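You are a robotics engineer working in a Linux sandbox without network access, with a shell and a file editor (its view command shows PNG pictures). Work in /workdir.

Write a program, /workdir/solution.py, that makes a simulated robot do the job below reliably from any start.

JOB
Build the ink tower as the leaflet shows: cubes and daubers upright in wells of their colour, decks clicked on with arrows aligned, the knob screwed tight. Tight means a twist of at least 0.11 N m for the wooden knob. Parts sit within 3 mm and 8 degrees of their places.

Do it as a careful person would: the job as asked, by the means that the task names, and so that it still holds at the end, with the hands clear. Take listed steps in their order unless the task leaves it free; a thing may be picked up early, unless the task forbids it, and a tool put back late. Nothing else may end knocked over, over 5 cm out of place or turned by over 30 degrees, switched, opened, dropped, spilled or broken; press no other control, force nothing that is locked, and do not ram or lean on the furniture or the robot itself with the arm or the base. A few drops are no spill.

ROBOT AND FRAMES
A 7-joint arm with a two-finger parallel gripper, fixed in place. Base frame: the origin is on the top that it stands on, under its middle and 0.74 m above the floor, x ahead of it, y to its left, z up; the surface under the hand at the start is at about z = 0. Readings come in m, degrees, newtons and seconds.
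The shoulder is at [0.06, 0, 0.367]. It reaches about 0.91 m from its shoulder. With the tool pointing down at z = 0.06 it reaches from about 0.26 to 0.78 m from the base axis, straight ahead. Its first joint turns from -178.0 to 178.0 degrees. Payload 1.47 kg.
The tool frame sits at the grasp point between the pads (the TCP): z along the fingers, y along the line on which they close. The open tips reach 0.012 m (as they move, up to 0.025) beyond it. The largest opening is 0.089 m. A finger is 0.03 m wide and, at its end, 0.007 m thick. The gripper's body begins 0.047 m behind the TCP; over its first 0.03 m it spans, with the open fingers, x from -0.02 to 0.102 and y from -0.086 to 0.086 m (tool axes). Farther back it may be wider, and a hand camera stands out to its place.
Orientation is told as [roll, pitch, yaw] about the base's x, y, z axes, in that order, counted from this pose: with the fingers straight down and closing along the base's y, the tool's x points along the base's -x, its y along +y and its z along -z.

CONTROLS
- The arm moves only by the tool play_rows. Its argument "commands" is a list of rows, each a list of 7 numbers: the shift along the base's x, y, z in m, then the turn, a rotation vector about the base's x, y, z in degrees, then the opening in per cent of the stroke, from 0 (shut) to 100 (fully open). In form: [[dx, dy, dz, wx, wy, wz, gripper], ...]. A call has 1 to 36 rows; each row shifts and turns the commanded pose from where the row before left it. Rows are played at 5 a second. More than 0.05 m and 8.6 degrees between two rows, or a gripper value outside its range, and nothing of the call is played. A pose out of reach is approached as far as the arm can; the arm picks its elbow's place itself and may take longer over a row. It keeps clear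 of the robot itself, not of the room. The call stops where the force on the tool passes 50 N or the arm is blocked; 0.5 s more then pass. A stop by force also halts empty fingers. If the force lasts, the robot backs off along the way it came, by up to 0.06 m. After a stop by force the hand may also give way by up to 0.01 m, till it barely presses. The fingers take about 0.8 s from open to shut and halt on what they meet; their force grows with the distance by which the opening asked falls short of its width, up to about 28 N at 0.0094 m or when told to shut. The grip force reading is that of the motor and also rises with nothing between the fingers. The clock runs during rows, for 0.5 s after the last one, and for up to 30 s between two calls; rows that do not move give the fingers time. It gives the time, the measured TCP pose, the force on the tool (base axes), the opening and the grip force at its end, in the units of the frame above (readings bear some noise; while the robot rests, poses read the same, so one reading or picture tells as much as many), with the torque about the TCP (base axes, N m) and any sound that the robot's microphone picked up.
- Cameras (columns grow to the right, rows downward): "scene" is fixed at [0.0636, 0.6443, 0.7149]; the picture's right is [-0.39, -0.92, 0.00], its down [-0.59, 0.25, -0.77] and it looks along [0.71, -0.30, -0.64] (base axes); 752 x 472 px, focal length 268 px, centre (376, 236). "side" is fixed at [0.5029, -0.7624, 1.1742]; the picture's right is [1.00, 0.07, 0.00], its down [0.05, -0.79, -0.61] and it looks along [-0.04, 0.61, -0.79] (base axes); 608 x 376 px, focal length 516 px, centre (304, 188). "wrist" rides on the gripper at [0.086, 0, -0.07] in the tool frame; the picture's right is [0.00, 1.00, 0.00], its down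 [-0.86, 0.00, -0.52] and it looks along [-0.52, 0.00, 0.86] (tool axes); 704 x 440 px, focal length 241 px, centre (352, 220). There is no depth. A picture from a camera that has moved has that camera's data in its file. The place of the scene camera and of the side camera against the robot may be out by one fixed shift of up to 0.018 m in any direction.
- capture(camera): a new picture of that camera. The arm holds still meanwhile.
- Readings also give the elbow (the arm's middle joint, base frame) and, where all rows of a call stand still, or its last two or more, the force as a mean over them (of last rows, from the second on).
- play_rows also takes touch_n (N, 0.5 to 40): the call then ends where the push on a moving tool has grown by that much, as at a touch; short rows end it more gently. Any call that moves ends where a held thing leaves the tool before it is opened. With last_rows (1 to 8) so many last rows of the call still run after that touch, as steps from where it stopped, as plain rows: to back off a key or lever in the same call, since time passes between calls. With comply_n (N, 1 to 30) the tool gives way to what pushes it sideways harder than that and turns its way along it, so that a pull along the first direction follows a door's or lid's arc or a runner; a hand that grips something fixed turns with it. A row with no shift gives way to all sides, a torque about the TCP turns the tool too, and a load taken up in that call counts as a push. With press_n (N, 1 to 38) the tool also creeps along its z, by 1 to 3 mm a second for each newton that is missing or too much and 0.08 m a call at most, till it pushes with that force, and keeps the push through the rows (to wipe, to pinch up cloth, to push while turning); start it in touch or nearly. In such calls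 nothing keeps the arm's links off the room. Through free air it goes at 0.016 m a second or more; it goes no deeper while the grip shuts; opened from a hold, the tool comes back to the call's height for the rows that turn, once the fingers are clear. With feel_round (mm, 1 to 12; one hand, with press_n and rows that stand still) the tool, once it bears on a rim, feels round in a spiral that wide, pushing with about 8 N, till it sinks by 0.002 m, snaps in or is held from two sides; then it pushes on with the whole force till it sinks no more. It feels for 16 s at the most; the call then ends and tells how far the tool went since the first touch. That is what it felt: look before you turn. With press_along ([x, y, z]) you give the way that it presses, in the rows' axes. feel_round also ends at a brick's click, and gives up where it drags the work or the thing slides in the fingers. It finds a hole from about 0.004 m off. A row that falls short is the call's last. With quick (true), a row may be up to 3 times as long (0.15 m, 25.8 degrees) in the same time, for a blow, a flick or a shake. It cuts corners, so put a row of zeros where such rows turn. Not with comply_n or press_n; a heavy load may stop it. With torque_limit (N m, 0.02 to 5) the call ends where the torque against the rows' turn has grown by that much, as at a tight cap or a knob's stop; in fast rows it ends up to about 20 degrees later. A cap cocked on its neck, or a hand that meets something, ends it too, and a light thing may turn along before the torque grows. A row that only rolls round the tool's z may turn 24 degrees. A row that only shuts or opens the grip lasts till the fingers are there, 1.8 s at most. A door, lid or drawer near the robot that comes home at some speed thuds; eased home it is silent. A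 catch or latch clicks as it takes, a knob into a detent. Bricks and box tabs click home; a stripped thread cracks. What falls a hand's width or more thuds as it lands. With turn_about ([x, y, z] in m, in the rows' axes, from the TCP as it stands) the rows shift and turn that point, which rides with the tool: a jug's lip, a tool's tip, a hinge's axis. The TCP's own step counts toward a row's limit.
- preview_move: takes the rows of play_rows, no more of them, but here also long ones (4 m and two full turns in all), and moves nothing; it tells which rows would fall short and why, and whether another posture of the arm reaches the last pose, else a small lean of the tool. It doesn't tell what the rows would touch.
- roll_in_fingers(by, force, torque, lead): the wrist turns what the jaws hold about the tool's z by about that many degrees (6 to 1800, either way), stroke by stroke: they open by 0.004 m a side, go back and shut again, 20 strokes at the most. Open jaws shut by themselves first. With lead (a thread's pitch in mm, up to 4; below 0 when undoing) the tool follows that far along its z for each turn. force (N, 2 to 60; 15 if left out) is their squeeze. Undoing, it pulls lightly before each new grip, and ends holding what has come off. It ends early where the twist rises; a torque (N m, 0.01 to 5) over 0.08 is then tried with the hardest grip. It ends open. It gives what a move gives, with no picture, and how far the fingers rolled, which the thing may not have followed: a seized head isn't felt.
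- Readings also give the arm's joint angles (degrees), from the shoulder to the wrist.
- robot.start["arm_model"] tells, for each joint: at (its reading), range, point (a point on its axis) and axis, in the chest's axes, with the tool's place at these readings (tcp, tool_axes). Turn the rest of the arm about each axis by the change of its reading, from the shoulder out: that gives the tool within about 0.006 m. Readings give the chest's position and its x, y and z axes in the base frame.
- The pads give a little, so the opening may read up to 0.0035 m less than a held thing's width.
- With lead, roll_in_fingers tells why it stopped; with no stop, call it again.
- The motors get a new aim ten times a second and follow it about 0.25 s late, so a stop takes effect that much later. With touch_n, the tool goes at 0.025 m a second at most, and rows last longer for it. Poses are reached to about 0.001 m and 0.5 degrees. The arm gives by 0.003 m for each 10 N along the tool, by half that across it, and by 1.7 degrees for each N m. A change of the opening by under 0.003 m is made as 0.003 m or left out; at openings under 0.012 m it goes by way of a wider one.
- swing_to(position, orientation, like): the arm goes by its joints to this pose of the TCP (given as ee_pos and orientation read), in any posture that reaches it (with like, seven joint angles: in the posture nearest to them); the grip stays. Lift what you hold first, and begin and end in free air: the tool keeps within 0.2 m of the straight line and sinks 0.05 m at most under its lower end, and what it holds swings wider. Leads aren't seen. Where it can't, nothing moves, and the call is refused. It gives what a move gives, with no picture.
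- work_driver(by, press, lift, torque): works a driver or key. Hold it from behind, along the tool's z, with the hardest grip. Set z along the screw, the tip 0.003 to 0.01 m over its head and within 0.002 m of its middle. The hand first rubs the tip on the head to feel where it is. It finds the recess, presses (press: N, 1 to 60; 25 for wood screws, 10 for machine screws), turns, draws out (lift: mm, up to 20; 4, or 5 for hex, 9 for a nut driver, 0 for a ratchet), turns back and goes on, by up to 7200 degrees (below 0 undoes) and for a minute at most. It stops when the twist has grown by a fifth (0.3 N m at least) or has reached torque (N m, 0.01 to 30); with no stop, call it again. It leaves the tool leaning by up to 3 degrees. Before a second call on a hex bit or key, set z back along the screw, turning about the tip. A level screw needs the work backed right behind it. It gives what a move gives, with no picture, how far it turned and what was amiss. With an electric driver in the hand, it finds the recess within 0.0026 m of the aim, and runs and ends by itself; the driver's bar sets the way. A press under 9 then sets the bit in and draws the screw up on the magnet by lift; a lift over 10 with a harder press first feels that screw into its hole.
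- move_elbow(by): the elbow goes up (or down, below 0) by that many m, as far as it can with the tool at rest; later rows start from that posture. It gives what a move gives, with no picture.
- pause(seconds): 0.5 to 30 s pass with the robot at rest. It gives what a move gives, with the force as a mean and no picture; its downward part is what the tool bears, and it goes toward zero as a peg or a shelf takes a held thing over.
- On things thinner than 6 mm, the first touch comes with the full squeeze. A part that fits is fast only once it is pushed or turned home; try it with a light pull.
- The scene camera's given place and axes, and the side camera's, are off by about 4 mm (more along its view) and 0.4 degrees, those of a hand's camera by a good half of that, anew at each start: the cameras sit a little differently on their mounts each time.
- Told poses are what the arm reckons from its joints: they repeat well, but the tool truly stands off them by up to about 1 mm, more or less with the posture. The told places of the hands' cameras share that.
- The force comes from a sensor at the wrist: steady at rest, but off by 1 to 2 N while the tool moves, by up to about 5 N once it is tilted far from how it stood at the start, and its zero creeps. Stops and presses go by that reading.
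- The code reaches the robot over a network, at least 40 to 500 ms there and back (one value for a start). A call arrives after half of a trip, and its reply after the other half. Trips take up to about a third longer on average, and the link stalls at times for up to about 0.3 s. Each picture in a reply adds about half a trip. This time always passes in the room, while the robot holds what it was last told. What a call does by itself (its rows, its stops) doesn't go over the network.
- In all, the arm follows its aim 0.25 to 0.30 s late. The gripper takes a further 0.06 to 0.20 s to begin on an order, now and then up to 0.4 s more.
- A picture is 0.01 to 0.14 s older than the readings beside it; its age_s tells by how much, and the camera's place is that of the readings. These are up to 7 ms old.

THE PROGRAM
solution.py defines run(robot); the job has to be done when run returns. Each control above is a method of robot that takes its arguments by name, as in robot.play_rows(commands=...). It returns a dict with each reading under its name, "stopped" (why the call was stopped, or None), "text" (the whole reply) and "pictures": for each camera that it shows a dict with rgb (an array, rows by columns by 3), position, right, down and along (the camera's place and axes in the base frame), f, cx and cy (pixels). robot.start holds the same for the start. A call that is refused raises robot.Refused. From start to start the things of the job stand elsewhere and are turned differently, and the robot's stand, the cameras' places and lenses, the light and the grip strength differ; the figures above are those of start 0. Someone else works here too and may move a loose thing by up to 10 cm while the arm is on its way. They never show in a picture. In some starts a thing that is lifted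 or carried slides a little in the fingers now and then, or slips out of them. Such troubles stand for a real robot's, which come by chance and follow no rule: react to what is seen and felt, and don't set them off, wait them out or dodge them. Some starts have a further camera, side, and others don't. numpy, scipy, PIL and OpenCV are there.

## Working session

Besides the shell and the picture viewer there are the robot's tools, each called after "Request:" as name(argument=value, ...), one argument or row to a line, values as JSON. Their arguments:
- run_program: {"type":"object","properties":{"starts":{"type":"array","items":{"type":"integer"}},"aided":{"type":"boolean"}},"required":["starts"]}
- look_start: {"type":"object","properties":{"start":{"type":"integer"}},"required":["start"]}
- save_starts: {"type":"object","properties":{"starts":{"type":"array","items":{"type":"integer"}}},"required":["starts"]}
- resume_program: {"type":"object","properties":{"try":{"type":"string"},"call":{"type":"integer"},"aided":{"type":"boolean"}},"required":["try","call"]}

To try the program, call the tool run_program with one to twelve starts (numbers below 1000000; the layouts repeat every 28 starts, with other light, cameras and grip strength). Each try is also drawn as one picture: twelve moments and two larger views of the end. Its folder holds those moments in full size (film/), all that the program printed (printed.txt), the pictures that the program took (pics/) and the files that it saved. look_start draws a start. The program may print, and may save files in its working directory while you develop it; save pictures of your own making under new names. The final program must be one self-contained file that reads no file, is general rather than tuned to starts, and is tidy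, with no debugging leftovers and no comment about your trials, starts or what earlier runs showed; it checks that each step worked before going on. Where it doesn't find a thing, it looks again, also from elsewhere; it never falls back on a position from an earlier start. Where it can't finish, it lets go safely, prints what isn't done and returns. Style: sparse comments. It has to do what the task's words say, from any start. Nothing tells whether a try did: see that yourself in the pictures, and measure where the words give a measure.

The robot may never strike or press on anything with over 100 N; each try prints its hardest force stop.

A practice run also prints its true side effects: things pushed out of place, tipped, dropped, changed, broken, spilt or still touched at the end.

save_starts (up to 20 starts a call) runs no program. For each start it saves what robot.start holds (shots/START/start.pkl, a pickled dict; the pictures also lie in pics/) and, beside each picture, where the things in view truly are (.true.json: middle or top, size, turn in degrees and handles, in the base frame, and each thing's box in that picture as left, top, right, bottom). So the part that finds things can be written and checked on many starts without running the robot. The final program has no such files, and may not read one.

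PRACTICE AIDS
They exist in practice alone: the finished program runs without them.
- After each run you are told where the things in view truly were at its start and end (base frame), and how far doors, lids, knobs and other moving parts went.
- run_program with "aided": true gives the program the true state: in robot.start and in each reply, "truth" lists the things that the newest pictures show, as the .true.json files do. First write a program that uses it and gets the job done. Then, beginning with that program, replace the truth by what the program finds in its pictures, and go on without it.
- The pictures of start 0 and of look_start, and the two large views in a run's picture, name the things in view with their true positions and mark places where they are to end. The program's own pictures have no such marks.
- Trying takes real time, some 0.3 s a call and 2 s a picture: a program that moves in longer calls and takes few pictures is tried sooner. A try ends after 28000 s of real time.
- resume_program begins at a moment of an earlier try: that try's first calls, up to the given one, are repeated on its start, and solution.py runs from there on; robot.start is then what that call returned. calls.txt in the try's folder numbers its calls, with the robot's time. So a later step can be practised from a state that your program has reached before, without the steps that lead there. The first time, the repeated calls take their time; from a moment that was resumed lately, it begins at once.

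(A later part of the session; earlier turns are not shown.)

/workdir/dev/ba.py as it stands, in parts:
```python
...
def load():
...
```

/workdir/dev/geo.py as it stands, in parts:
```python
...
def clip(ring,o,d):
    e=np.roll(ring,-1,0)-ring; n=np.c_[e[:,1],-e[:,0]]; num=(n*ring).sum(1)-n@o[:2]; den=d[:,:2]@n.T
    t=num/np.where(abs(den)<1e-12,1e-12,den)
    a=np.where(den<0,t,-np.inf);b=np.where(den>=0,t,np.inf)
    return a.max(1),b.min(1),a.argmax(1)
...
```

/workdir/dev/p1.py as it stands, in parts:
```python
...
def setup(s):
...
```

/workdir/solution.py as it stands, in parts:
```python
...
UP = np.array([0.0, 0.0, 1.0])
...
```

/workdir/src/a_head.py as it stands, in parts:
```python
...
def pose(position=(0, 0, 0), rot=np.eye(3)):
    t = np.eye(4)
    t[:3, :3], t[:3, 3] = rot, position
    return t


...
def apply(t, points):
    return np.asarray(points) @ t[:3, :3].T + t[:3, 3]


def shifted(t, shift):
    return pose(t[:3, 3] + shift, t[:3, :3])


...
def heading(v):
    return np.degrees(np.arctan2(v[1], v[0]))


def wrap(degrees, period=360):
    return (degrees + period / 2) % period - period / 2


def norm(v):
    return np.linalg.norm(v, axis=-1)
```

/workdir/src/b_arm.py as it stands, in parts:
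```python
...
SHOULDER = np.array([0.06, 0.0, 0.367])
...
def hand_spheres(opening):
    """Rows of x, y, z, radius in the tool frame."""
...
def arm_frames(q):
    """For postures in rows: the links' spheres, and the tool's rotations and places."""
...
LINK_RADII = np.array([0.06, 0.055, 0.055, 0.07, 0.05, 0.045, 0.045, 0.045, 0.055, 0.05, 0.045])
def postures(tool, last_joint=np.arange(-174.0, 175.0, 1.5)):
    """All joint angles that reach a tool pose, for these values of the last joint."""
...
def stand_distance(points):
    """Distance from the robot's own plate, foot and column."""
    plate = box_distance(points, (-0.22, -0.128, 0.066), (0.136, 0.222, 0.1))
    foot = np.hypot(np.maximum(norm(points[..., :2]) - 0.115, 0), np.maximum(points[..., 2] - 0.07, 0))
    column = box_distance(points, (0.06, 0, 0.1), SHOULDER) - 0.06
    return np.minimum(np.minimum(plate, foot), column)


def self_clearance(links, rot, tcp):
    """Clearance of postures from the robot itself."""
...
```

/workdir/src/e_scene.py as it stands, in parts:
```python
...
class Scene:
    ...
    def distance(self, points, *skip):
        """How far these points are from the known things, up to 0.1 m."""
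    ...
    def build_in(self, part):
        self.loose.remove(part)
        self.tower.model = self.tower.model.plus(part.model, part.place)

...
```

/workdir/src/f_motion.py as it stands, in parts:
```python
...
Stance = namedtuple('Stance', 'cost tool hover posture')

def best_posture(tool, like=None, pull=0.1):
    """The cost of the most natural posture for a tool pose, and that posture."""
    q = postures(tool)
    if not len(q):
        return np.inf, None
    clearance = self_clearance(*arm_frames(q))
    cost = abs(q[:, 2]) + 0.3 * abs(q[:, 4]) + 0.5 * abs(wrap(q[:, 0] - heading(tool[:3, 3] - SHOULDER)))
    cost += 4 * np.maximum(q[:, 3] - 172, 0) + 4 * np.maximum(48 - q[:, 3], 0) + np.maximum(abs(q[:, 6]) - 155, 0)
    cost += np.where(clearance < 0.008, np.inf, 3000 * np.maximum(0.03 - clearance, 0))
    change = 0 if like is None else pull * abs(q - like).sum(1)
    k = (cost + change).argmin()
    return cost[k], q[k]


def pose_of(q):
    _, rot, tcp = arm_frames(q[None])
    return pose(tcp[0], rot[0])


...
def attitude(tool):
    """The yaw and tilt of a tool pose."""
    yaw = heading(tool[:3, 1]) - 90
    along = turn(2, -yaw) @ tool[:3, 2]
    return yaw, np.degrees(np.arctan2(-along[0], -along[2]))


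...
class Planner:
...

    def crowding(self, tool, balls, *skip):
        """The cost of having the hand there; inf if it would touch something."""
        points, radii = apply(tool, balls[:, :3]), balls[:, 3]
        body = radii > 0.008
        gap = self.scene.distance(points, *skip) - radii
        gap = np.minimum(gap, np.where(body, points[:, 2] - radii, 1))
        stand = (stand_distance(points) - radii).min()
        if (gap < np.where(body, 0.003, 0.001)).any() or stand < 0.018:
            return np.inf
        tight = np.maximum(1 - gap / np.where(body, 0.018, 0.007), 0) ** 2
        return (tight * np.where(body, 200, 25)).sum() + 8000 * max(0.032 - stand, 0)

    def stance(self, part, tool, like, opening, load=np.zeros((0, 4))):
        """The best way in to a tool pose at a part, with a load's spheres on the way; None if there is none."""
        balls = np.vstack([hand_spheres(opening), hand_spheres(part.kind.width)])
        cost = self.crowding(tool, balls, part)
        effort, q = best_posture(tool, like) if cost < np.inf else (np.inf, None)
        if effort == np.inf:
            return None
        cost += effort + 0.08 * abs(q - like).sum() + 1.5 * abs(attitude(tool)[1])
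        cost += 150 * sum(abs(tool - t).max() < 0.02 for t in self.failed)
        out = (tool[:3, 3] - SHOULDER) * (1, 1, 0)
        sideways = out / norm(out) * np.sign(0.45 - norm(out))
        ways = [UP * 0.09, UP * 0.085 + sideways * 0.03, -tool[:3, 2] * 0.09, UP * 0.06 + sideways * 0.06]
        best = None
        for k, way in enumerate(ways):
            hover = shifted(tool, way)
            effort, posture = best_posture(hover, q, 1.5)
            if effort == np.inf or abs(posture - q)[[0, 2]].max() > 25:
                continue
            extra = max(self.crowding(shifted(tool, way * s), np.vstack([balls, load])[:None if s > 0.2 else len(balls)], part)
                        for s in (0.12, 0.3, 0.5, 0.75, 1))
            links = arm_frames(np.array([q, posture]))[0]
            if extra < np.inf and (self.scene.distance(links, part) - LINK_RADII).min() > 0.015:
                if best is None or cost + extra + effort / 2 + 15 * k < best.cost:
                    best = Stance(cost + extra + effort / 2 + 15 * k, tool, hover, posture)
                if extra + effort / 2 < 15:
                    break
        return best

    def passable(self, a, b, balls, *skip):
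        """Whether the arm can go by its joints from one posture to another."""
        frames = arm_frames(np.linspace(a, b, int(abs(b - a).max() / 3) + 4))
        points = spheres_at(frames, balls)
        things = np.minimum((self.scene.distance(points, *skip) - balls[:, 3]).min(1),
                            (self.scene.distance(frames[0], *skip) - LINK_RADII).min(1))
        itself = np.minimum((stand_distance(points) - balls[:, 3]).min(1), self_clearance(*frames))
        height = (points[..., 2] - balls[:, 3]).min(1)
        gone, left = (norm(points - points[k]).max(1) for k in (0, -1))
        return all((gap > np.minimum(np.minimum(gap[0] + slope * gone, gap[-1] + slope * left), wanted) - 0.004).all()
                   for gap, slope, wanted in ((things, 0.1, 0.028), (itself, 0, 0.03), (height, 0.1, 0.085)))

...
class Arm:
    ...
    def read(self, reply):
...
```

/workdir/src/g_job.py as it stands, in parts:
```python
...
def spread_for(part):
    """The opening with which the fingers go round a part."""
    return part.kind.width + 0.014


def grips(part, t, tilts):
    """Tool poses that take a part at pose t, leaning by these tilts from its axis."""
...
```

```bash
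        arm.grasp, self.clarity = self.in_hand(arm.look())
        LOG('   gripped', (arm.grasp - grasp)[:3, 3] * 1000, 'share %.2f' % self.clarity)  #D
        arm.move(shifted(arm.aim, (hover - tool)[:3, 3]))

    def in_hand(self, view):
        """The held part's pose in the tool frame, and the share of its edges that show."""
        arm = self.arm
        level = turn(2, attitude(arm.tool)[0])
        t, share = view.fit(arm.held.model, arm.tool @ arm.grasp, (2, 0.3, 0, 0, 0, 0.3 if arm.held.kind.repeat else 0),
                            self.scene.occluders(arm.held), level, (3, 2, 1.5))
        return inverse(arm.tool) @ t, share

    def check_grip(self, view):
        arm = self.arm
        grasp, share = self.in_hand(view)
        LOG('   in hand', (grasp - arm.grasp)[:3, 3] * 1000, 'share %.2f' % share, arm.width)  #D
        if norm((grasp - arm.grasp)[:3, 3]) > 0.0012 or share < self.clarity - 0.3:
            raise Trouble(f'the {arm.held.name} has slid in the fingers')

    def let_go(self, way, gap=0.008):
        arm = self.arm
        part, arm.held = arm.held, None
        arm.set_fingers(part.kind.width + gap)
        arm.move(shifted(arm.aim, way))

    def set_down(self):
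        """Put the held part on the table, where it is easy to take."""
        arm, part = self.arm, self.arm.held
        for _ in range(3):
            stance = self.resting_place(part, self.taken, arm.grasp, arm.q)
            if stance is None:
                raise Trouble(f'there is no room to set the {part.name} down')
            LOG('   set down', stance.tool[:3, 3], np.round(attitude(stance.tool)))  #D
            self.go_to(stance)
            self.scene.update(arm.look(), stance.tool[:3, 3], part)
            balls = np.vstack([hand_spheres(spread_for(part)), load_of(part, arm.grasp)])
            if self.planner.crowding(stance.tool, balls, part) < np.inf:
                break
        else:
            raise Trouble(f'there is no room to set the {part.name} down')
        way = (stance.hover - stance.tool)[:3, 3]
        arm.move(shifted(stance.tool, way * 0.3))
        arm.move(shifted(stance.tool, -UP * 0.004), 0.003, touch_n=3)
        if arm.tool[2, 3] > stance.tool[2, 3] + 0.02:
            raise Trouble(f'the {part.name} met something above the table')
        self.let_go(way, 0.014)
        part.pose = part.last_seen = part.resting(part.middle(), 90 * round(part.lean() / 90), part.yaw())

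    def insert(self, part):
        """Bring the held part into its place."""
        arm, tower = self.arm, self.scene.tower
        for _ in range(3):
            seats = self.seats(part, arm.grasp)
            if not seats:
                raise Trouble(f'there is no way to bring the {part.name} to its place')
            LOG('   seat cost %.0f' % seats[0].cost)  #D
            self.go_to(seats[0])
            view, planned = arm.look(), tower.pose
            self.check_grip(view)
            if self.measure_tower(view):
                break
            tower.pose = None
            self.scene.find([tower], [view])
            self.search(tower)
        else:
            raise Trouble('the tower cannot be measured')
        for attempt in range(3):
            rot = (tower.pose @ inverse(planned) @ seats[0].tool)[:3, :3]
            seat = pose(apply(tower.pose, part.place) - rot @ arm.grasp[:3, 3], rot)
            over = shifted(seat, UP * (part.kind.depth + 0.004))
            if attempt == 0:
                arm.move(shifted(over, UP * 0.06))
            arm.move(over)
            view = arm.look()
            self.check_grip(view)
            if part.kind.name != 'deck' and self.measure_tower(view):
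                seat = pose(apply(tower.pose, part.place) - rot @ arm.grasp[:3, 3], rot)
            if self.lower(part, seat, attempt == 2):
                return seat
        raise Trouble(f'the {part.name} does not go into its place')

    def lower(self, part, seat, feel):
        """Lower the held part from just over its place; tells whether it went in."""
        arm = self.arm
        for height in (0.002, 0.0015):
            error = (seat - arm.tool)[:3, 3]
            if norm(error[:2]) > 0.0003:
                arm.move(pose(arm.aim[:3, 3] + error + UP * (part.kind.depth + height), seat[:3, :3]))
        LOG('   aligned', (arm.tool - seat)[:3, 3] * 1000)  #D
        arm.move(shifted(arm.aim, UP * (seat[2, 3] - 0.003 - arm.tool[2, 3])), 0.002, touch_n=4)
        LOG('   touched', (arm.tool - seat)[:3, 3] * 1000, 'tool frame', (inverse(seat) @ arm.tool)[:2, 3] * 1000)  #D
        short = part.kind.depth - 0.0025
        if feel and arm.tool[2, 3] - seat[2, 3] > short:
            arm.stay(4, press_n=10, feel_round=3)
            LOG('   felt', (arm.tool - seat)[:3, 3] * 1000)  #D
        return arm.tool[2, 3] - seat[2, 3] < short

    def click(self, part, seat):
        arm = self.arm
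        for force in (25, 36):
            arm.stay(8, press_n=force)
            LOG('   pressed', (arm.tool - seat)[:3, 3] * 1000, [l for l in arm.reply['text'].split('\n') if 'heard' in l])  #D
            if 'snap' in arm.reply['text']:
                return
        raise Trouble(f'the {part.name} did not click')

    def verify(self, part):
        """Check by sight that a part sits in its place."""
        arm, scene, tower = self.arm, self.scene, self.scene.tower
        view = arm.look()
        for yaw in self.quarters(tower.pose[:3, 3])[:3]:
            part.pose = tower.pose @ pose(part.place)
            if view is not None and (part.kind.name == 'deck' or self.measure_tower(view)):
                home = part.pose = tower.pose @ pose(part.place)
                t, score, share = scene.identify(part, view, [home], 0.004)
                off = inverse(home) @ t
                LOG('   verify', off[:3, 3] * 1000, 'tool frame', (inverse(arm.tool)[:3, :3] @ (t - home)[:3, 3])[:2] * 1000, 'yaw %.1f score %.2f share %.2f' % (heading(off[:, 0]), score or -1, share))  #D
                if score and score + 0.4 * share > 0.65 and norm(off[:3, 3]) < 0.0025 and abs(heading(off[:, 0])) < 6:
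                    if part.kind.name == 'deck':
                        tower.pose = t @ pose(-part.place)
                    return
            view = self.view_from(tower.pose[:3, 3], part.place[2] + 0.14, yaw)
        part.pose = None
        raise Trouble(f'the {part.name} is not seen in its place')

    def install(self, part):
        for _ in range(4):
            self.search(part)
            if not self.pick(part):
                break
            self.set_down()
        else:
            raise Trouble(f'the {part.name} cannot be taken upright')
        seat = self.insert(part)
        if part.kind.name == 'deck':
            self.click(part, seat)
        if part.kind is KNOB:
            self.screw(part, seat)
        self.let_go(UP * 0.085)
        self.verify(part)
        self.scene.build_in(part)

    def screw(self, part, seat):
        raise SystemExit

    def recover(self):
        """Get the hand free and empty."""
        arm = self.arm
        if not arm.held and arm.opening < arm.width:
            arm.set_fingers(min(arm.width + 0.012, STROKE))
        tool = arm.tool
        if self.planner.crowding(shifted(tool, -UP * 0.025), arm.spheres(), arm.held) > 1 or tool[2, 3] < 0.1:
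            arm.move(shifted(tool, (UP - tool[:3, 2]) * 0.035))
        if arm.held:
            self.set_down()

    def persist(self, step, *args, tries=8):
        """Carry out a step, trying again after trouble; tells whether it worked."""
        for attempt in range(tries):
            try:
                if attempt:
                    self.recover()
                step(*args)
                return True
            except (Trouble, self.arm.robot.Refused) as trouble:
                print(f'Trouble: {trouble}')
                LOG('!! TROUBLE', trouble, 'call', NCALL())  #D
        return False

    def build(self):
        scene = self.scene
        if not (self.persist(self.survey, tries=3) and self.persist(self.calibrate, tries=4)):
            return
        for part in scene.missing():
            self.persist(self.search, part, tries=1)
        self.table = np.array([p.pose[:2, 3] for p in [scene.tower] + scene.loose if p.pose is not None])
        for part in list(scene.loose):
            LOG('==', part.name, 'call', NCALL(), 'time', self.arm.reply['time'])  #D
            self.planner.failed.clear()
            if not self.persist(self.install, part):
                return


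def run(robot):
    builder = Builder(robot)
    builder.build()
    left = [part.name for part in builder.scene.loose]
    print('Not done: ' + ', '.join(left) if left else 'The tower is built and its knob is tight.')
E
python - <<'E'
s=open('/workdir/src/e_scene.py').read()
s=s.replace('''    def middle(self):''','''    def yaw(self):
        return heading(self.pose[:3, 2 if abs(self.pose[2, 2]) < 0.7 else 0])

    def middle(self):''')
s=s.replace("def confirm(self, part, view):","def confirm(self, part, view, reach=0.008):").replace("self.identify(part, view, [part.pose], 0.008)","self.identify(part, view, [part.pose], reach)\n        LOG('      confirm', part.name, 'score %.2f share %.2f' % (score or -1, share), (t - part.pose)[:2, 3] * 1000) if (score or 0) + 0.4 * share < 0.95 else 0  #D")
s=s.replace("                    found.append(part)\n","                    found.append(part)\n                    LOG('      found', part.name, '%.2f' % rating, t[:3, 3], 'lean %.0f' % part.lean()) if len(views) < 4 or rating < .8 else 0  #D\n")
open('/workdir/src/e_scene.py','w').write(s)
s=open('/workdir/dev/dl.py').read()
s=s.replace("def core(g):\n","def core(g):\n    g.setdefault('LOG',lambda *a:None); g.setdefault('NCALL',lambda:0)\n")
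open('/workdir/dev/dl.py','w').write(s)
E
cat > dev/tail.py <<'E'


import time as _time, traceback as _tb
np.set_printoptions(precision=2, suppress=True, linewidth=250)
_F = []
def LOG(*a):
    if not _F: _F.append(open('my.txt', 'w'))
    print(*a, file=_F[0], flush=True)
_run = run
_R = []
def NCALL(): return len(_R[0].log) - 1
def run(robot):
    _R.append(Recorder(robot)); t0 = _time.time()
    try: _run(_R[0])
    except SystemExit: pass
    except Exception: LOG(_tb.format_exc()); print(_tb.format_exc()[-300:])
    LOG('END real %.0f cpu %.0f calls %d' % (_time.time() - t0, _time.process_time(), NCALL()))
E
cat > dev/build.sh <<'E'
#!/bin/bash
# dev/build.sh dev|final [extra.py]
cd /workdir
if [ "$1" = final ]; then cat src/*.py | grep -v '#D$' > solution.py; else cat src/*.py dev/rec.py $2 dev/tail.py > solution.py; fi
python -c "import ast;ast.parse(open('solution.py').read())"; wc -l solution.py
E
chmod +x dev/build.sh
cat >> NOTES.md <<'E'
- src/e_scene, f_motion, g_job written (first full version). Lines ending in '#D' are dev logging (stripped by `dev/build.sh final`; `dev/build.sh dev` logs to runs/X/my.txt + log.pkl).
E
cd dev; cat > p1.py <<'E'
# offline planner test with true poses
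from v1 import *
class Fake:
    Refused=KeyError
    def __init__(s,d): s.start=dict(d,stopped=None)
def setup(s):
    d=pickle.load(open(f'../shots/{s}/start.pkl','rb')); T=truth(s); b=Builder(Fake(d)); sc=b.scene
    for p in [sc.tower]+sc.loose:
        n=p.name if p.name!='knob' else 'wooden knob'
        p.pose=p.last_seen=tp(T[n]) if n in T else pose((-.125,.284,0))
    f=f'/tmp/leaf{s}.npy'
    if not os.path.exists(f): np.save(f,find_leaflet([View(d['pictures']['wrist'],tool=toolof(d))]+[View(d['pictures'][k]) for k in d['pictures'] if k!='wrist']))
    sc.backdrop=[(backdrop_model(),np.load(f))]
    b.table=np.array([p.pose[:2,3] for p in [sc.tower]+sc.loose]); return b
def go(b,q,out):
    ch=next(b.planner.routes(b.arm.q,q,b.arm.spheres(),b.arm.held),None)
    if ch is None: out.append('NOROUTE'); 
    elif len(ch)>1: out.append('v%d'%len(ch))
    b.arm.q=q
if __name__=='__main__':
  for s in map(int,sys.argv[1:]):
    b=setup(s); sc=b.scene; arm=b.arm; t0=time.time(); line=[]
    for p in list(sc.loose):
        out=[]; show=False
        try:
            for k in range(3):
                st,aside=b.choose_pick(p); arm.width=.06; go(b,st.posture,out)
                out.append('%.0f'%st.cost+('@%.0f'%attitude(st.tool)[1] if aside else '')); show|=aside or st.cost>150
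                arm.held=p; arm.grasp=inverse(st.tool)@p.pose; arm.width=p.kind.width
                if not aside: break
                r=b.resting_place(p,st.tool,arm.grasp,arm.q); go(b,r.posture,out); p.pose=r.tool@arm.grasp; arm.held=None
            se=b.seats(p,arm.grasp)
            if not se: out.append('NOSEAT')
            else: go(b,se[0].posture,out); out.append('s%.0f'%se[0].cost+('F' if abs(se[0].posture[4])>100 else '')); show|=se[0].cost>150
        except Trouble as e: out.append('NO '+str(e))
        arm.held=None; sc.build_in(p)
        if show or 'NO' in ''.join(out): line.append(p.name+' '+' '.join(out))
    t=sc.backdrop[0][1]; print(s,'%.0fs leaf %.2f %.2f %.0f'%(time.time()-t0,t[0,3],t[1,3],heading(t[:,0])),' | '.join(line),flush=True)
E
export OMP_NUM_THREADS=1 OPENBLAS_NUM_THREADS=1; (python p1.py $(seq 0 2 27) > /tmp/p1a.txt 2>&1 & python p1.py $(seq 1 2 27) > /tmp/p1b.txt 2>&1; wait); sort -n /tmp/p1a.txt /tmp/p1b.txt
```

```text
0 7s leaf 0.55 0.17 46 pink cube 35 s388 | orange cube 16 s387 | red cube v2 134 NOSEAT | purple cube v2 9 s441 | yellow cube v2 192 v2 s444 | green cube 15 s385 | teal cube 198 s444 | blue cube 13 s435 | green dauber 16 NOSEAT | knob v2 86@-15 v2 5 s10
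1 41s leaf 0.49 -0.35 4 pink cube 48@-15 24 NOSEAT | orange cube 143@35 v2 13 s388 | red cube 18 s399 | purple cube v2 17 v2 s429 | cube deck NO there is no way to take the cube deck | yellow cube 16 s398 | green cube 22 NOSEAT | teal cube v2 37 s399 | blue cube 9 NOSEAT | pink dauber 11 v2 s157 | green dauber 14 NOSEAT | blue dauber v2 43@-15 14 s119 | knob 48@15 7 s75
2 7s leaf 0.51 -0.34 0 pink cube 173@45 v2 16 v2 s400 | orange cube 12 NOSEAT | red cube 8 s399 | purple cube 8 s384 | yellow cube 16 s400 | green cube 15 s389 | teal cube v2 14 v2 s401 | blue cube 9 s383 | red dauber 17 v2 s190
3 35s leaf 0.61 0.11 46 pink cube 15 s394 | orange cube 13 s383 | red cube 19 s433 | purple cube v2 145 v2 s457 | cube deck NO there is no way to take the cube deck | yellow cube 11 s393 | green cube 24 s400 | teal cube 23 s432 | blue cube 18 s447
4 6s leaf 0.47 -0.19 0 pink cube 13 s383 | orange cube 14 NOSEAT | red cube 17 s466 | purple cube 13 s383 | yellow cube 175 s421 | green cube 14 NOSEAT | teal cube 65@-25 13 s461 | blue cube 23 s401 | red dauber v2 94 s279
5 5s leaf 0.45 -0.30 0 pink cube 90 s396 | orange cube 13 s388 | red cube 17 NOSEAT | purple cube 14 s400 | yellow cube 13 s402 | green cube 14 s384 | teal cube 166 s404 | blue cube 17 s394 | green dauber 16 s170
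6 8s leaf 0.51 -0.25 0 pink cube 37 s403 | orange cube 10 s383 | red cube 15 s403 | purple cube v2 149 s397 | yellow cube 17 s396 | green cube 17 s394 | teal cube v2 123 v2 s396 | blue cube 15 s386 | red dauber v2 126@-35 26 v2 s122 | knob 46@15 6 s15
7 8s leaf 0.51 -0.18 0 pink cube v2 23 v2 s398 | orange cube 19 s398 | red cube 13 s400 | purple cube v2 144 v2 s397 | yellow cube 12 s400 | green cube 11 s388 | teal cube 180@52 v2 19 s399 | blue cube 12 s381
8 10s leaf 0.61 0.03 44 pink cube 18 s384 | orange cube 6 NOSEAT | red cube 15 s399 | purple cube 17 s393 | yellow cube 13 s387 | green cube 116@-25 v2 10 s395 | teal cube 14 s394 | blue cube 52@-15 v2 6 s400 | red dauber 14 v2 s256F | blue dauber 38@-15 5 v2 s119
9 10s leaf 0.48 -0.26 -10 pink cube 12 s438 | orange cube 128@35 v2 v2 10 s431 | red cube 14 s403 | purple cube 12 s384 | yellow cube 18 s438 | green cube 71@25 v2 8 NOSEAT | teal cube 15 s383 | blue cube 43@15 6 s384 | green dauber 29 v2 s185
10 6s leaf 0.48 0.22 48 pink cube NOROUTE 47 NOSEAT | orange cube v2 29 s406 | red cube v2 325@52 v2 23 s390 | purple cube v2 13 NOSEAT | yellow cube v2 23 NOSEAT | green cube v2 24 s408 | teal cube 13 NOSEAT | blue cube 17 s523 | pink dauber v2 19 v2 s433F | blue dauber 19 s205
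11 7s leaf 0.61 -0.11 -44 pink cube 34 s549 | orange cube 19 s398 | red cube 17 s404 | purple cube 14 NOSEAT | yellow cube 47@15 6 s549 | green cube 32 s405 | teal cube 20 s427 | blue cube 206 NOSEAT | pink dauber 17 s216 | blue dauber 53@-15 7 s261
12 8s leaf 0.37 0.42 90 pink cube v2 17 s385 | orange cube 14 NOSEAT | red cube v2 11 v2 s419 | purple cube 121@-15 v2 8 s392 | yellow cube 10 v2 s381 | green cube 18 s391 | teal cube NO there is no way to take the teal cube | blue cube 10 s396 | pink dauber 57@15 5 s109 | red dauber 156 v2 s175
13 11s leaf 0.51 0.26 0 pink cube 76 s394 | orange cube 37 s390 | red cube 44@-15 5 s381 | purple cube v2 385@45 v2 17 s398 | yellow cube 13 s432 | green cube v2 64@-15 6 s390 | teal cube 13 s395 | blue cube 12 s393 | pink dauber 35 NOSEAT | green dauber v2 116@-25 27 v2 s109
14 7s leaf 0.52 -0.26 0 pink cube 21 s393 | orange cube 12 NOSEAT | red cube 13 s401 | purple cube 28 s388 | yellow cube 72 s388 | green cube 17 s392 | teal cube 84@-15 20 s398 | blue cube 17 s393 | red dauber v2 11 v2 s240F
15 7s leaf 0.50 0.42 0 pink cube 19 s400 | orange cube 9 s384 | red cube 80@25 v2 11 s395 | purple cube NO there is no way to take the purple cube | yellow cube 43@15 7 s393 | green cube v2 15 s387 | teal cube 75 s383 | blue cube v2 155 v2 s411
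16 36s leaf 0.52 -0.20 0 pink cube 25 s403 | orange cube 12 s384 | red cube 16 s396 | purple cube 13 s385 | cube deck NO there is no way to take the cube deck | yellow cube 12 s415 | green cube 14 s387 | teal cube 56@-15 24 s389 | blue cube 11 s395 | red dauber v2 57@-25 26 v2 s112
17 7s leaf 0.53 -0.31 0 pink cube 15 s401 | orange cube 13 s387 | red cube 92 s405 | purple cube 9 s385 | yellow cube 18 s401 | green cube 13 s385 | teal cube 23 s406 | blue cube 15 v2 s387 | red dauber 163 s177 | green dauber 50@15 6 s127
18 9s leaf 0.41 -0.31 0 pink cube 20 s391 | orange cube 10 s382 | red cube 58@-25 9 s430 | purple cube 16 s439 | yellow cube v2 14 NOSEAT | green cube v3 25 s400 | teal cube 54 s439 | blue cube 66@-15 5 s430 | pink dauber 49@15 7 v2 s108
19 11s leaf 0.46 -0.27 -2 pink cube 14 s397 | orange cube 10 s378 | red cube NOROUTE 120 NOROUTE s408 | purple cube 12 s384 | yellow cube 26 s400 | green cube 12 s378 | teal cube 50@-15 12 s393 | blue cube 20 s395 | dauber deck 77@25 v2 25 s21 | red dauber 85@-25 25 v2 s108 | green dauber 13 s191
20 10s leaf 0.61 -0.08 -42 pink cube 20 s391 | orange cube 20 s391 | red cube 76@25 v2 12 s408 | purple cube 20 s392 | yellow cube 54@-15 7 s392 | green cube 35 s392 | teal cube 14 s399 | blue cube 13 s382 | red dauber 51@15 7 s110 | green dauber v2 94@-35 28 s108
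21 7s leaf 0.46 -0.32 0 pink cube 33 s389 | orange cube 14 s390 | red cube 12 s395 | purple cube 12 s385 | yellow cube 77@-15 6 s390 | green cube 15 s387 | teal cube 13 s397 | blue cube 13 s391 | red dauber NO there is no way to take the red dauber
22 9s leaf 0.54 -0.18 -46 pink cube 35 s395 | orange cube 21 s391 | red cube 41@15 11 s433 | purple cube 20 s448 | yellow cube 10 s393 | green cube 140 s395 | teal cube 42@15 6 s451 | blue cube 72@-25 12 s427
23 8s leaf 0.41 -0.26 0 pink cube v2 142 s438 | orange cube 25 s432 | red cube v2 17 v2 s395 | purple cube 13 s390 | yellow cube 16 s449 | green cube 8 s435 | teal cube v2 89@-15 9 v2 s391 | blue cube 105@25 15 s394
24 8s leaf 0.52 -0.15 0 pink cube 167 v2 s406 | orange cube 15 s386 | red cube 58@-15 8 s393 | purple cube v2 97@-35 v2 14 s435 | yellow cube 14 s393 | green cube 18 NOSEAT | teal cube v3 17 v2 s395 | blue cube 18 s396 | green dauber v2 12 NOSEAT
25 9s leaf 0.61 0.10 44 pink cube 36 NOSEAT | orange cube 11 s383 | red cube 13 s430 | purple cube 68@-15 8 s429 | yellow cube v2 163 v2 s400 | green cube 14 NOSEAT | teal cube 25 s437 | blue cube 23 NOSEAT | dauber deck 125@45 v2 v2 28 s27 | green dauber 13 NOSEAT
26 7s leaf 0.47 -0.32 0 pink cube 16 s387 | orange cube 60 s399 | red cube 87 s395 | purple cube 21 s406 | yellow cube 13 s385 | green cube 14 s391 | teal cube 160@-35 27 s395 | blue cube 69@25 v2 10 s393
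27 10s leaf 0.44 -0.30 0 pink cube 35 s447 | orange cube 12 s443 | red cube 19 s398 | purple cube 57@-25 v2 14 s389 | yellow cube 17 s426 | green cube 19 s446 | teal cube 11 s397 | blue cube 41@15 7 s389 | pink dauber 43@15 8 s105 | red dauber v2 244@52 22 s131
```

```bash
cd /workdir/dev; cat > p2.py <<'E'
from p1 import *
def why(b,p,tool,op):
    P=b.planner; balls=np.vstack([hand_spheres(op),hand_spheres(p.kind.width)]); pts=apply(tool,balls[:,:3])
    gap=b.scene.distance(pts,p)-balls[:,3]; st=(stand_distance(pts)-balls[:,3]).min()
    e,q=best_posture(tool,b.arm.q); s='att %s r %.3f gap %.1f stand %.0f eff %.0f %s'%(np.round(attitude(tool)),norm((tool[:3,3]-SHOULDER)[:2]),gap.min()*1000,st*1000,e,None if q is None else q.round())
    if q is not None:
        e2,q2=best_posture(shifted(tool,UP*.09),q,1.5); s+=' hover %.0f %s'%(e2,None if q2 is None else q2.round())
    print('   ',s)
for s,name,mode in eval(sys.argv[1]):
    b=setup(s); sc=b.scene
    for p in list(sc.loose):
        if p.name==name: break
        sc.build_in(p)
    print(s,name,p.pose[:2,3])
    if mode=='s':
        for tool in list(grips(p,sc.tower.pose@pose(p.place),[0]))[::1 if p.kind.repeat else 3]: why(b,p,tool,p.kind.width+.008)
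    else:
        for tool in list(grips(p,p.pose,mode))[::1 if p.kind.repeat else 3]: why(b,p,tool,spread_for(p))
E
python p2.py "[(0,'red cube','s'),(1,'pink cube','s'),(3,'cube deck','s'),(3,'cube deck',[0]),(10,'pink cube','s'),(13,'pink dauber','s'),(12,'teal cube',[0,25,-25]),(15,'purple cube',[35,45]),(21,'red dauber',[0,25])]"
```

```text
0 red cube [0.37 0.39]
    att [-72.  -0.] r 0.343 gap 2.6 stand 201 eff 1 [ -12.   20.    0.  153.   -1.    7. -118.] hover 54 [  24.   -1.  -36.  155.   -1.   26. -118.]
    att [18. -0.] r 0.343 gap 2.6 stand 153 eff 1 [-12.  20.   0. 153.  -1.   7. 152.] hover 54 [ 24.  -1. -36. 155.  -1.  26. 152.]
    att [-252.   -0.] r 0.343 gap 2.6 stand 201 eff 1 [-12.  20.   0. 153.  -1.   7.  62.] hover 54 [ 24.  -1. -36. 155.  -1.  26.  62.]
    att [-162.   -0.] r 0.343 gap 2.6 stand 208 eff 1 [-12.  20.   0. 153.  -1.   7. -28.] hover 54 [ 24.  -1. -36. 155.  -1.  26. -28.]
1 pink cube [ 0.21 -0.13]
    att [-112.   -0.] r 0.349 gap 2.6 stand 117 eff 1 [ -67.   20.   -0.  152.    1.    8. -136.] hover 68 [ -23.    0.  -45.  154.    1.   26. -136.]
    att [-22.  -0.] r 0.349 gap 2.6 stand 135 eff 1 [-67.  20.  -0. 152.   1.   8. 134.] hover 68 [-23.   0. -45. 154.   1.  26. 134.]
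    att [68. -0.] r 0.349 gap 2.6 stand 153 eff 1 [-67.  20.  -0. 152.   1.   8.  44.] hover 68 [-23.   0. -45. 154.   1.  26.  44.]
    att [-202.   -0.] r 0.349 gap 2.6 stand 153 eff 1 [-67.  20.  -0. 152.   1.   8. -46.] hover 68 [-23.   0. -45. 154.   1.  26. -46.]
3 cube deck [0.43 0.06]
    att [-98.  -0.] r 0.279 gap 12.0 stand 141 eff 65 [  -9.   20.  -10.  137. -172.  -24.   72.] hover 113 [  22.    7.  -42.  136. -172.  -39.   72.]
    att [-8. -0.] r 0.279 gap 12.0 stand 104 eff 65 [  -9.   20.  -10.  137. -172.  -24.  -18.] hover 113 [  22.    7.  -42.  136. -172.  -39.  -18.]
    att [82. -0.] r 0.279 gap 12.0 stand 141 eff 65 [  -9.   20.  -10.  137. -172.  -24. -108.] hover 113 [  22.    7.  -42.  136. -172.  -39. -108.]
    att [-188.   -0.] r 0.279 gap 12.0 stand 162 eff 91 [ -30.   20.   17.  138.  165.  -24. -172.] hover 155 [ -71.   10.   60.  136.  166.  -39. -172.]
3 cube deck [0.43 0.06]
    att [-79.  -0.] r 0.377 gap 60.0 stand 239 eff 0 [  9.  23.   0. 147.  -0.  10. -92.] hover 4 [  7.   5.   2. 148.  -0.  26. -92.]
    att [11. -0.] r 0.377 gap 51.5 stand 186 eff 31 [   1.   24.    6.  146.  -12.   11. -172.] hover 93 [ -40.    8.   47.  148.  -13.   27. -172.]
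    att [-259.   -0.] r 0.377 gap 60.0 stand 239 eff 0 [  9.  23.   0. 147.  -0.  10.  88.] hover 4 [  7.   5.   2. 148.  -0.  26.  88.]
    att [-169.   -0.] r 0.377 gap 51.5 stand 243 eff 0 [  9.  23.   0. 147.  -0.  10.  -2.] hover 4 [  7.   5.   2. 148.  -0.  26.  -2.]
10 pink cube [0.12 0.33]
    att [-24.  -0.] r 0.188 gap 2.6 stand 16 eff 88 [ 18.  15.   0. 165. 112.  -0. 111.] hover 181 [ 93. -34. -77. 163. 123. -41.  92.]
    att [66. -0.] r 0.188 gap 2.6 stand 51 eff 45 [ 18.  15.   0. 165. 112.  -0.  21.] hover 162 [ 93. -34. -77. 163. 123. -41.   2.]
    att [-204.   -0.] r 0.188 gap 2.6 stand 68 eff 45 [ -24.   15.   -1.  165. -112.   -0.  111.] hover 162 [ -99.  -34.   77.  163. -124.  -41.  130.]
    att [-114.   -0.] r 0.188 gap 2.6 stand 54 eff 55 [ -3.  19.   5. 154. 166.  -7. 129.] hover 156 [ 68.  -3. -69. 156. 173. -26. 120.]
13 pink dauber [0.26 0.1 ]
    att [79. -0.] r 0.420 gap 2.2 stand 239 eff 3 [ 30.  12.   2. 139.  -1.  29. 134.] hover 53 [ 67.  -1. -35. 136.  -1.  45. 134.]
    att [-191.   -0.] r 0.420 gap 2.2 stand 259 eff 3 [ 30.  12.   2. 139.  -1.  29.  44.] hover 53 [ 67.  -1. -35. 136.  -1.  45.  44.]
    att [-101.   -0.] r 0.420 gap 2.2 stand 239 eff 3 [ 30.  12.   2. 139.  -1.  29. -46.] hover 53 [ 67.  -1. -35. 136.  -1.  45. -46.]
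    att [-11.  -0.] r 0.420 gap 2.2 stand 201 eff 3 [  30.   12.    2.  139.   -1.   29. -136.] hover 53 [  67.   -1.  -35.  136.   -1.   45. -136.]
12 teal cube [-0.12  0.28]
    att [ 0. -0.] r 0.339 gap 3.1 stand -3 eff 23 [110.  24.   7. 152. -30.   5. -34.] hover 129 [ 40.  13.  77. 155. -31.  26. -34.]
    att [90. -0.] r 0.339 gap 3.1 stand -9 eff inf [ 138.   24.   -8.  151.   34.    6. -172.] hover 158 [  59.    4.   62.  156.  -10.   22. -140.]
    att [-180.   -0.] r 0.339 gap 3.1 stand -3 eff 23 [110.  24.   7. 152. -30.   5. 146.] hover 129 [ 40.  13.  77. 155. -31.  26. 146.]
    att [-90.  -0.] r 0.339 gap 3.1 stand 23 eff 23 [110.  24.   7. 152. -30.   5.  56.] hover 129 [ 40.  13.  77. 155. -31.  26.  56.]
    att [ 0. 25.] r 0.333 gap 2.4 stand -3 eff 41 [ 90.  37.   1. 147. -82. -25.  -9.] hover 51 [  94.   21.   -1.  142. -121.  -30.   38.]
    att [90. 25.] r 0.348 gap 2.4 stand 27 eff 44 [ 109.   31.    7.  132.   11.   40. -164.] hover 25 [ 109.   16.    8.  134.   11.   53. -162.]
    att [-180.   25.] r 0.345 gap 2.4 stand -3 eff inf [  70.   59.   62.  131.  -76.   75. -172.] hover inf [  57.   72.   86.  133.  -76.  100. -172.]
    att [-90.  25.] r 0.330 gap 2.4 stand -13 eff inf [ 73.  88.  63. 149.  49. -93. -44.] hover inf [ 69.  78.  80. 154.  68. -92. -45.]
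    att [  0. -25.] r 0.345 gap 2.4 stand -3 eff inf [-140.  107.  -78.  131.   86.   91.  -93.] hover inf [-142.  112.  -93.  133.   79.  104.  -99.]
    att [ 90. -25.] r 0.330 gap 2.4 stand -22 eff inf [ 127.   38.   19.  159.   47.  -44. -172.] hover inf [-154.   15.  -54.  166.   57.  -12. -172.]
    att [-180.  -25.] r 0.333 gap 2.4 stand -3 eff 48 [107.  24.  11. 148.  99.  18.  18.] hover 61 [134.   1. -17. 158.  70.  24.  51.]
    att [-90. -25.] r 0.348 gap 2.4 stand 63 eff 20 [106.  31.  10. 132.   9.  40.  18.] hover 18 [109.  16.   8. 134.  11.  53.  18.]
15 purple cube [0.49 0.69]
    att [-4. 35.] r 0.822 gap -1.7 stand 555 eff inf None
    att [86. 35.] r 0.828 gap 50.1 stand 553 eff inf None
    att [-184.   35.] r 0.809 gap 33.2 stand 502 eff inf None
    att [-94.  35.] r 0.803 gap -0.2 stand 467 eff 33 [ 54.  83.   3.  44.  33.  27. -58.] hover 13 [ 54.  68.   2.  56.  34.  29. -57.]
    att [-4. 45.] r 0.823 gap -2.3 stand 562 eff inf None
    att [86. 45.] r 0.830 gap 53.7 stand 568 eff inf None
    att [-184.   45.] r 0.807 gap 33.5 stand 494 eff inf None
    att [-94.  45.] r 0.800 gap -3.0 stand 453 eff 21 [ 56.  80.  -0.  50.  68.  22. -88.] hover 21 [ 56.  66.  -1.  63.  64.  24. -84.]
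21 red dauber [ 0.13 -0.2 ]
    att [-262.   -0.] r 0.208 gap -17.9 stand 29 eff 44 [ -89.   19.   -1.  161. -111.   -0.  104.] hover 167 [   6.   38.  -94.  161. -116.  -44.  117.]
    att [-172.   -0.] r 0.208 gap -5.2 stand 10 eff 44 [ -89.   19.   -1.  161. -111.   -0.   14.] hover 107 [ -35.    5.  -38.  152. -173.  -24.   93.]
    att [-82.  -0.] r 0.208 gap 7.0 stand -4 eff inf [ -73.   15.    5.  177.    7.  -12. -172.] hover 107 [ -42.  -31.  -45.  179.  -44.   31. -141.]
    att [ 8. -0.] r 0.208 gap -5.2 stand 10 eff 43 [-49.  19.  -0. 161. 110.   0.  12.] hover 111 [-107.    5.   41.  152.  172.  -24.  -68.]
    att [-262.   25.] r 0.198 gap 9.1 stand -9 eff inf [-103.   72.   30.  177.   21.  -93.  -21.] hover inf [  93.   21. -155.  175. -167.   -1. -172.]
    att [-172.   25.] r 0.206 gap -8.4 stand 14 eff 55 [-118.   34.   -2.  158. -101.  -21.  -28.] hover 62 [-111.   14.   -2.  155. -137.  -33.   18.]
    att [-82.  25.] r 0.218 gap -24.6 stand 33 eff 34 [ -84.   20.    9.  156.    0.   30. -172.] hover 90 [ -24.   -3.  -50.  158.    1.   49. -172.]
    att [ 8. 25.] r 0.210 gap 0.7 stand 13 eff 66 [-38.  17. -18. 163. -56.  21. 172.] hover 40 [-38. -12. -14. 169. -38.  43. 153.]
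```

```bash
cd /workdir; python - <<'E'
s=open('src/f_motion.py').read()
a=s.index('def best_posture'); b=s.index('def pose_of')
s=s[:a]+'''def best_posture(tool, like, pull=0.1):
    """The cost of the most natural posture for a tool pose, and that posture."""
    last_joint = np.arange(-174.0, 175.0, 1.5)
    for fine in (False, True):
        q = postures(tool, last_joint)
        if not len(q):
            return np.inf, None
        # With the upper arm upright, joints 1 and 3 trade angles too fast for the coarse steps.
        shoulder = 1 if fine else np.clip(abs(q[:, 1]) / 25, 0.02, 1)
        clearance = self_clearance(*arm_frames(q))
        cost = shoulder * (abs(q[:, 2]) + 0.5 * abs(wrap(q[:, 0] - heading(tool[:3, 3] - SHOULDER)))) + 0.3 * abs(q[:, 4])
        cost += 4 * np.maximum(q[:, 3] - 172, 0) + 4 * np.maximum(48 - q[:, 3], 0) + np.maximum(abs(q[:, 6]) - 155, 0)
        cost += np.where(clearance < 0.008, np.inf, 3000 * np.maximum(0.03 - clearance, 0))
        change = abs(q - like)
        k = (cost + pull * (change.sum(1) - (1 - shoulder) * change[:, [0, 2]].sum(1))).argmin()
        last_joint = q[k, 6] + np.linspace(-1.5, 1.5, 121)
    return cost[k], q[k]


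'''+s[b:]
a=s.index('    def crowding'); b=s.index('    def passable')
s=s[:a]+'''    def crowding(self, tool, balls, *skip):
        """The cost of having the hand there; inf if it would touch something."""
        points, radii = apply(tool, balls[:, :3]), balls[:, 3]
        body = radii > 0.008
        gap, lifted = (self.scene.distance(points + UP * z, *skip) - radii for z in (0, 0.005))
        gap[body] = np.minimum(gap, points[:, 2] - radii)[body]
        stand = (stand_distance(points) - radii).min()
        if (gap < np.where(body, 0.003, 0.001)).any() or stand < 0.018:
            return np.inf
        tight = 1 - np.where(body, gap / 0.018, lifted / 0.007)
        return 250 * max(tight.max(), 0) ** 2 + 6000 * max(0.032 - stand, 0)

    def stance(self, part, tool, like, opening, load=np.zeros((0, 4))):
        """The best way in to a tool pose at a part, with a load's spheres on the way; None if there is none."""
        balls = np.vstack([hand_spheres(opening), hand_spheres(part.kind.width)])
        tight = self.crowding(tool, balls, part)
        if tight == np.inf or not len(postures(tool)):
            return None
        habit = 1.5 * abs(attitude(tool)[1]) + 150 * sum(abs(tool - t).max() < 0.02 for t in self.failed)
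        out = (tool[:3, 3] - SHOULDER) * (1, 1, 0)
        sideways = out / norm(out) * np.sign(0.45 - norm(out))
        ways = [UP * 0.09, UP * 0.085 + sideways * 0.03, UP * 0.06 + sideways * 0.06]
        if abs(tool[2, 2]) < 0.99:
            ways.append(-tool[:3, 2] * 0.09)
        best = None
        for k, way in enumerate(ways):
            on_way = max(self.crowding(shifted(tool, way * s), np.vstack([balls, load]) if s > 0.2 else balls, part)
                         for s in (0.12, 0.3, 0.5, 0.75, 1))
            first, posture = best_posture(shifted(tool, way), like) if on_way < np.inf else (np.inf, None)
            last, q = best_posture(tool, posture, 1.5) if first < np.inf else (np.inf, None)
            if last == np.inf:
                continue
            links = arm_frames(np.array([q, posture]))[0]
            if norm(links[0] - links[1]).max() > 0.14 or (self.scene.distance(links, part) - LINK_RADII).min() < 0.015:
                continue
            cost = max(tight, on_way) + (first + last) / 2 + 0.08 * abs(posture - like).sum() + habit + 20 * (k > 0)
            if best is None or cost < best.cost:
                best = Stance(cost, tool, shifted(tool, way), posture)
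            if on_way <= tight + 20 and first < last + 20:
                break
        return best

'''+s[b:]
open('src/f_motion.py','w').write(s)
E
cd dev; export OMP_NUM_THREADS=1 OPENBLAS_NUM_THREADS=1; (python p1.py $(seq 0 2 27) > /tmp/p1a.txt 2>&1 & python p1.py $(seq 1 2 27) > /tmp/p1b.txt 2>&1; wait); sort -n /tmp/p1a.txt /tmp/p1b.txt | sed 's/ cube//g; s/ v2//g; s/leaf [-0-9. ]* //'
```

```text
0 8s pink 27 NOSEAT | knob 68@-15 5 s11
1 12s orange 110@35 12 s84 | blue dauber NOROUTE 126 s53 | knob 43@15 5 s9
2 8s pink 147@45 15 s99
3 7s pink 10 NOSEAT | orange 10 NOSEAT | yellow 34 NOSEAT
4 45s pink 10 NOSEAT | orange 6 s301F | red 48 NOSEAT | deck NO there is no way to take the deck | yellow 161 s122 | green 10 s241F | teal 155 NOSEAT | red dauber 93 NOSEAT
5 7s 
6 10s teal 169 s83 | red dauber 94@-35 10 s22 | knob 43@15 4 s9
7 9s teal 99@-35 9 s86
8 8s green 86@-25 9 s91 | blue 48@-15 4 s86
9 11s orange 100@35 8 s99 | green 67@25 6 s100 | blue 40@15 4 s82
10 54s pink 37 s204F | orange 54 NOSEAT | red 234@52 23 NOSEAT | purple 12 v3 s248F | deck NO there is no way to take the deck | yellow NOROUTE 44 NOROUTE s201F | green 23 NOSEAT | blue 8 NOSEAT | pink dauber 16 s154
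11 49s pink 31 s226F | orange 53 NOSEAT | red 19 NOSEAT | purple 17 s252F | deck NO there is no way to take the deck | yellow 71@-15 5 NOSEAT | blue 173 s189F | blue dauber 48@-15 6 NOSEAT
12 10s purple 117@-15 4 s89 | teal NO there is no way to take the teal | pink dauber 50@15 4 s15
13 15s red 40@-15 4 s81 | purple 230@45 15 s92 | green 61@-15 4 s90 | green dauber 107@-25 8 s22
14 10s teal 84@-15 4 s92
15 9s red 70@25 8 s83 | purple NO there is no way to take the purple | yellow 39@15 5 s91
16 11s pink 21 NOSEAT | purple 10 NOSEAT | yellow 9 NOSEAT | teal 153 s103 | red dauber 65@-35 11 s20
17 10s green dauber 44@15 5 s22
18 10s red NOROUTE 152 NOROUTE s131 | blue 53@15 5 s102 | pink dauber 43@15 4 s13
19 11s pink 10 NOSEAT | dauber deck 69@-25 21 s18 | red dauber 77@-25 12 s21
20 13s orange 33 NOSEAT | red 78@25 10 s106 | yellow 47@-15 5 s91 | red dauber 47@15 5 s16 | green dauber 86@-35 11 s15
21 7s yellow 176 s117 | red dauber NO there is no way to take the red dauber
22 14s red 38@15 6 s104 | green 122@-25 NOROUTE 9 s84 | teal 40@15 6 s103 | blue 79@-35 12 s105
23 10s teal 90@-15 4 s86
24 11s red 59@-15 4 s90 | purple 80@-25 8 s91
25 12s purple 56@-15 4 s91 | dauber deck 114@-35 19 s10 | red dauber NOROUTE 34 v3 s22
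26 8s teal 135@-35 10 s93 | blue 65@25 8 s89
27 13s red 10 NOSEAT | purple 175 s110 | blue 39@15 5 s85 | pink dauber 40@15 6 s22 | red dauber 192@52 17 s27
```

```bash
cd /workdir/dev; python - <<'E'
import re
s=open('p2.py').read()
a=s.index("    e,q=best_posture"); b=s.index("    print('   ',s)")
s=s[:a]+'''    e,q=best_posture(shifted(tool,UP*.09),b.arm.q); s='att %s r %.3f gap %.1f stand %.0f hover %.0f %s'%(np.round(attitude(tool)),norm((tool[:3,3]-SHOULDER)[:2]),gap.min()*1000,st*1000,e,None if q is None else q.round())
    if q is not None:
        e2,q2=best_posture(tool,q,1.5)
        if q2 is not None:
            l=arm_frames(np.array([q,q2])); s+=' low %.0f %s dl %.2f self %s'%(e2,q2.round(),norm(l[0][0]-l[0][1]).max(),(self_clearance(*l)*1000).round())
'''+s[b:]
open('p2.py','w').write(s)
E
python p2.py "[(3,'pink cube','s'),(4,'cube deck','s'),(10,'orange cube','s'),(10,'pink cube','s'),(27,'red cube','s')]"; python - <<'E'
import pickle
d=pickle.load(open('/workdir/shots/0/start.pkl','rb')); print([j['range'] for j in d['arm_model']['joints']] if 'joints' in d['arm_model'] else d['arm_model'])
E
```

```text
3 pink cube [0.27 0.3 ]
    att [-98.  -0.] r 0.247 gap 2.6 stand 105 hover 7 [-11. -19.  -0. 174.  -0.  25. -93.] low 0 [-11.  13.  -0. 171.  -0.  -4. -93.] dl 0.16 self [57. 56.]
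    att [-8. -0.] r 0.247 gap 2.6 stand 59 hover 56 [   4.  -20.  -21.  173.  -16.   26. -173.] low 26 [ -12.   13.   -4.  171.  -16.   -3. -172.] dl 0.16 self [59. 57.]
    att [82. -0.] r 0.247 gap 2.6 stand 105 hover 7 [-11. -19.  -0. 174.  -0.  25.  87.] low 0 [-11.  13.  -0. 171.  -0.  -4.  87.] dl 0.16 self [57. 56.]
    att [-188.   -0.] r 0.247 gap 2.6 stand 118 hover 7 [-11. -19.  -0. 174.  -0.  25.  -3.] low 0 [-11.  13.  -0. 171.  -0.  -4.  -3.] dl 0.16 self [57. 56.]
4 cube deck [ 0.34 -0.42]
    att [-223.   -0.] r 0.236 gap 12.0 stand 64 hover 6 [-67. -35.  -0. 173.  -0.  42. -24.] low 14 [-67.  -7.  -0. 176.  -0.  11. -24.] dl 0.15 self [49. 45.]
    att [-133.   -0.] r 0.236 gap 12.0 stand 58 hover 6 [ -67.  -35.   -0.  173.   -0.   42. -114.] low 14 [ -67.   -7.   -0.  176.   -0.   11. -114.] dl 0.15 self [49. 45.]
    att [-43.  -0.] r 0.236 gap 12.0 stand 57 hover 7 [-67. -35.  -0. 173.  -0.  42. 156.] low 15 [-67.  -7.  -0. 176.  -0.  11. 156.] dl 0.15 self [49. 45.]
    att [47. -0.] r 0.236 gap 12.0 stand 58 hover 6 [-67. -35.  -0. 173.  -0.  42.  66.] low 14 [-67.  -7.  -0. 176.  -0.  11.  66.] dl 0.15 self [49. 45.]
10 orange cube [ 0.72 -0.1 ]
    att [-24.  -0.] r 0.243 gap 2.6 stand 62 hover 19 [  -8.  -20.   -0.  174.   -0.   26. -164.] low 9 [  -8.   12.   -0.  172.   -0.   -4. -164.] dl 0.17 self [53. 52.]
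    att [66. -0.] r 0.243 gap 2.6 stand 102 hover 10 [ -8. -20.  -0. 174.  -0.  26. 106.] low 0 [ -8.  12.  -0. 172.  -0.  -4. 106.] dl 0.17 self [53. 52.]
    att [-204.   -0.] r 0.243 gap 2.6 stand 115 hover 10 [ -8. -20.  -0. 174.  -0.  26.  16.] low 0 [ -8.  12.  -0. 172.  -0.  -4.  16.] dl 0.17 self [53. 52.]
    att [-114.   -0.] r 0.243 gap 2.6 stand 107 hover 10 [ -8. -20.  -0. 174.  -0.  26. -74.] low 0 [ -8.  12.  -0. 172.  -0.  -4. -74.] dl 0.17 self [53. 52.]
10 pink cube [0.12 0.33]
    att [-24.  -0.] r 0.188 gap 2.6 stand 16 hover 175 [ 68.  -3. -68. 156. 173. -26.  30.] low 97 [ -3.  19.   2. 154. 173.  -7.  30.] dl 0.11 self [24. 16.]
    att [66. -0.] r 0.188 gap 2.6 stand 51 hover 156 [ 68.  -3. -68. 156. 173. -26. -60.] low 54 [ -3.  19.   2. 154. 173.  -7. -60.] dl 0.11 self [80. 55.]
    att [-204.   -0.] r 0.188 gap 2.6 stand 68 hover 156 [  68.   -3.  -68.  156.  173.  -26. -150.] low 54 [  -3.   19.    2.  154.  173.   -7. -150.] dl 0.11 self [80. 78.]
    att [-114.   -0.] r 0.188 gap 2.6 stand 54 hover 156 [ 68.  -3. -68. 156. 173. -26. 120.] low 54 [ -3.  19.   2. 154. 173.  -7. 120.] dl 0.11 self [80. 78.]
27 red cube [0.42 0.02]
    att [28. -0.] r 0.273 gap 2.6 stand 80 hover 0 [-76. -13.  -0. 169.  -0.  25.  76.] low 0 [-76.  14.  -0. 166.  -0.  -1.  76.] dl 0.14 self [80. 82.]
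    att [-242.   -0.] r 0.273 gap 2.6 stand 90 hover 0 [-76. -13.  -0. 169.  -0.  25. -14.] low 0 [-76.  14.  -0. 166.  -0.  -1. -14.] dl 0.14 self [80. 82.]
    att [-152.   -0.] r 0.273 gap 2.6 stand 80 hover 0 [ -76.  -13.   -0.  169.   -0.   25. -104.] low 0 [ -76.   14.   -0.  166.   -0.   -1. -104.] dl 0.14 self [80. 82.]
    att [-62.  -0.] r 0.273 gap 2.6 stand 38 hover 11 [-76. -13.  -0. 169.  -0.  25. 166.] low 11 [-76.  14.  -0. 166.  -0.  -1. 166.] dl 0.14 self [80. 39.]
{'at': [-48.38, -6.56, 4.52, 126.2, 0.66, 60.29, 135.81], 'range': [[-175.0, 175.0], [-116.0, 118.0], [-175.0, 175.0], [-3.0, 181.0], [-175.0, 175.0], [-95.0, 178.0], [-175.0, 175.0]], 'point': [[0.06, 0.0, 0.0], [0.06, 0.0, 0.0], [0.0378, 0.025, 0.2911], [0.0754, -0.0111, 0.2971], [0.3169, -0.2447, 0.195], [0.3169, -0.2447, 0.195], [0.3715, -0.2977, 0.0981]], 'axis': [[0.0, 0.0, 1.0], [0.7476, 0.6642, 0.0], [-0.0759, 0.0855, 0.9934], [0.6933, 0.7206, -0.009], [0.6232, -0.6057, -0.4947], [0.6974, 0.7167, 0.001], [0.0015, 0.0, -1.0]], 'slides': [False, False, False, False, False, False, False], 'tcp': [0.3717, -0.2977, -0.0517], 'tool_axes': [[-1.0, 0.0006, -0.0015], [0.0006, 1.0, 0.0], [0.0015, 0.0, -1.0]]}
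```

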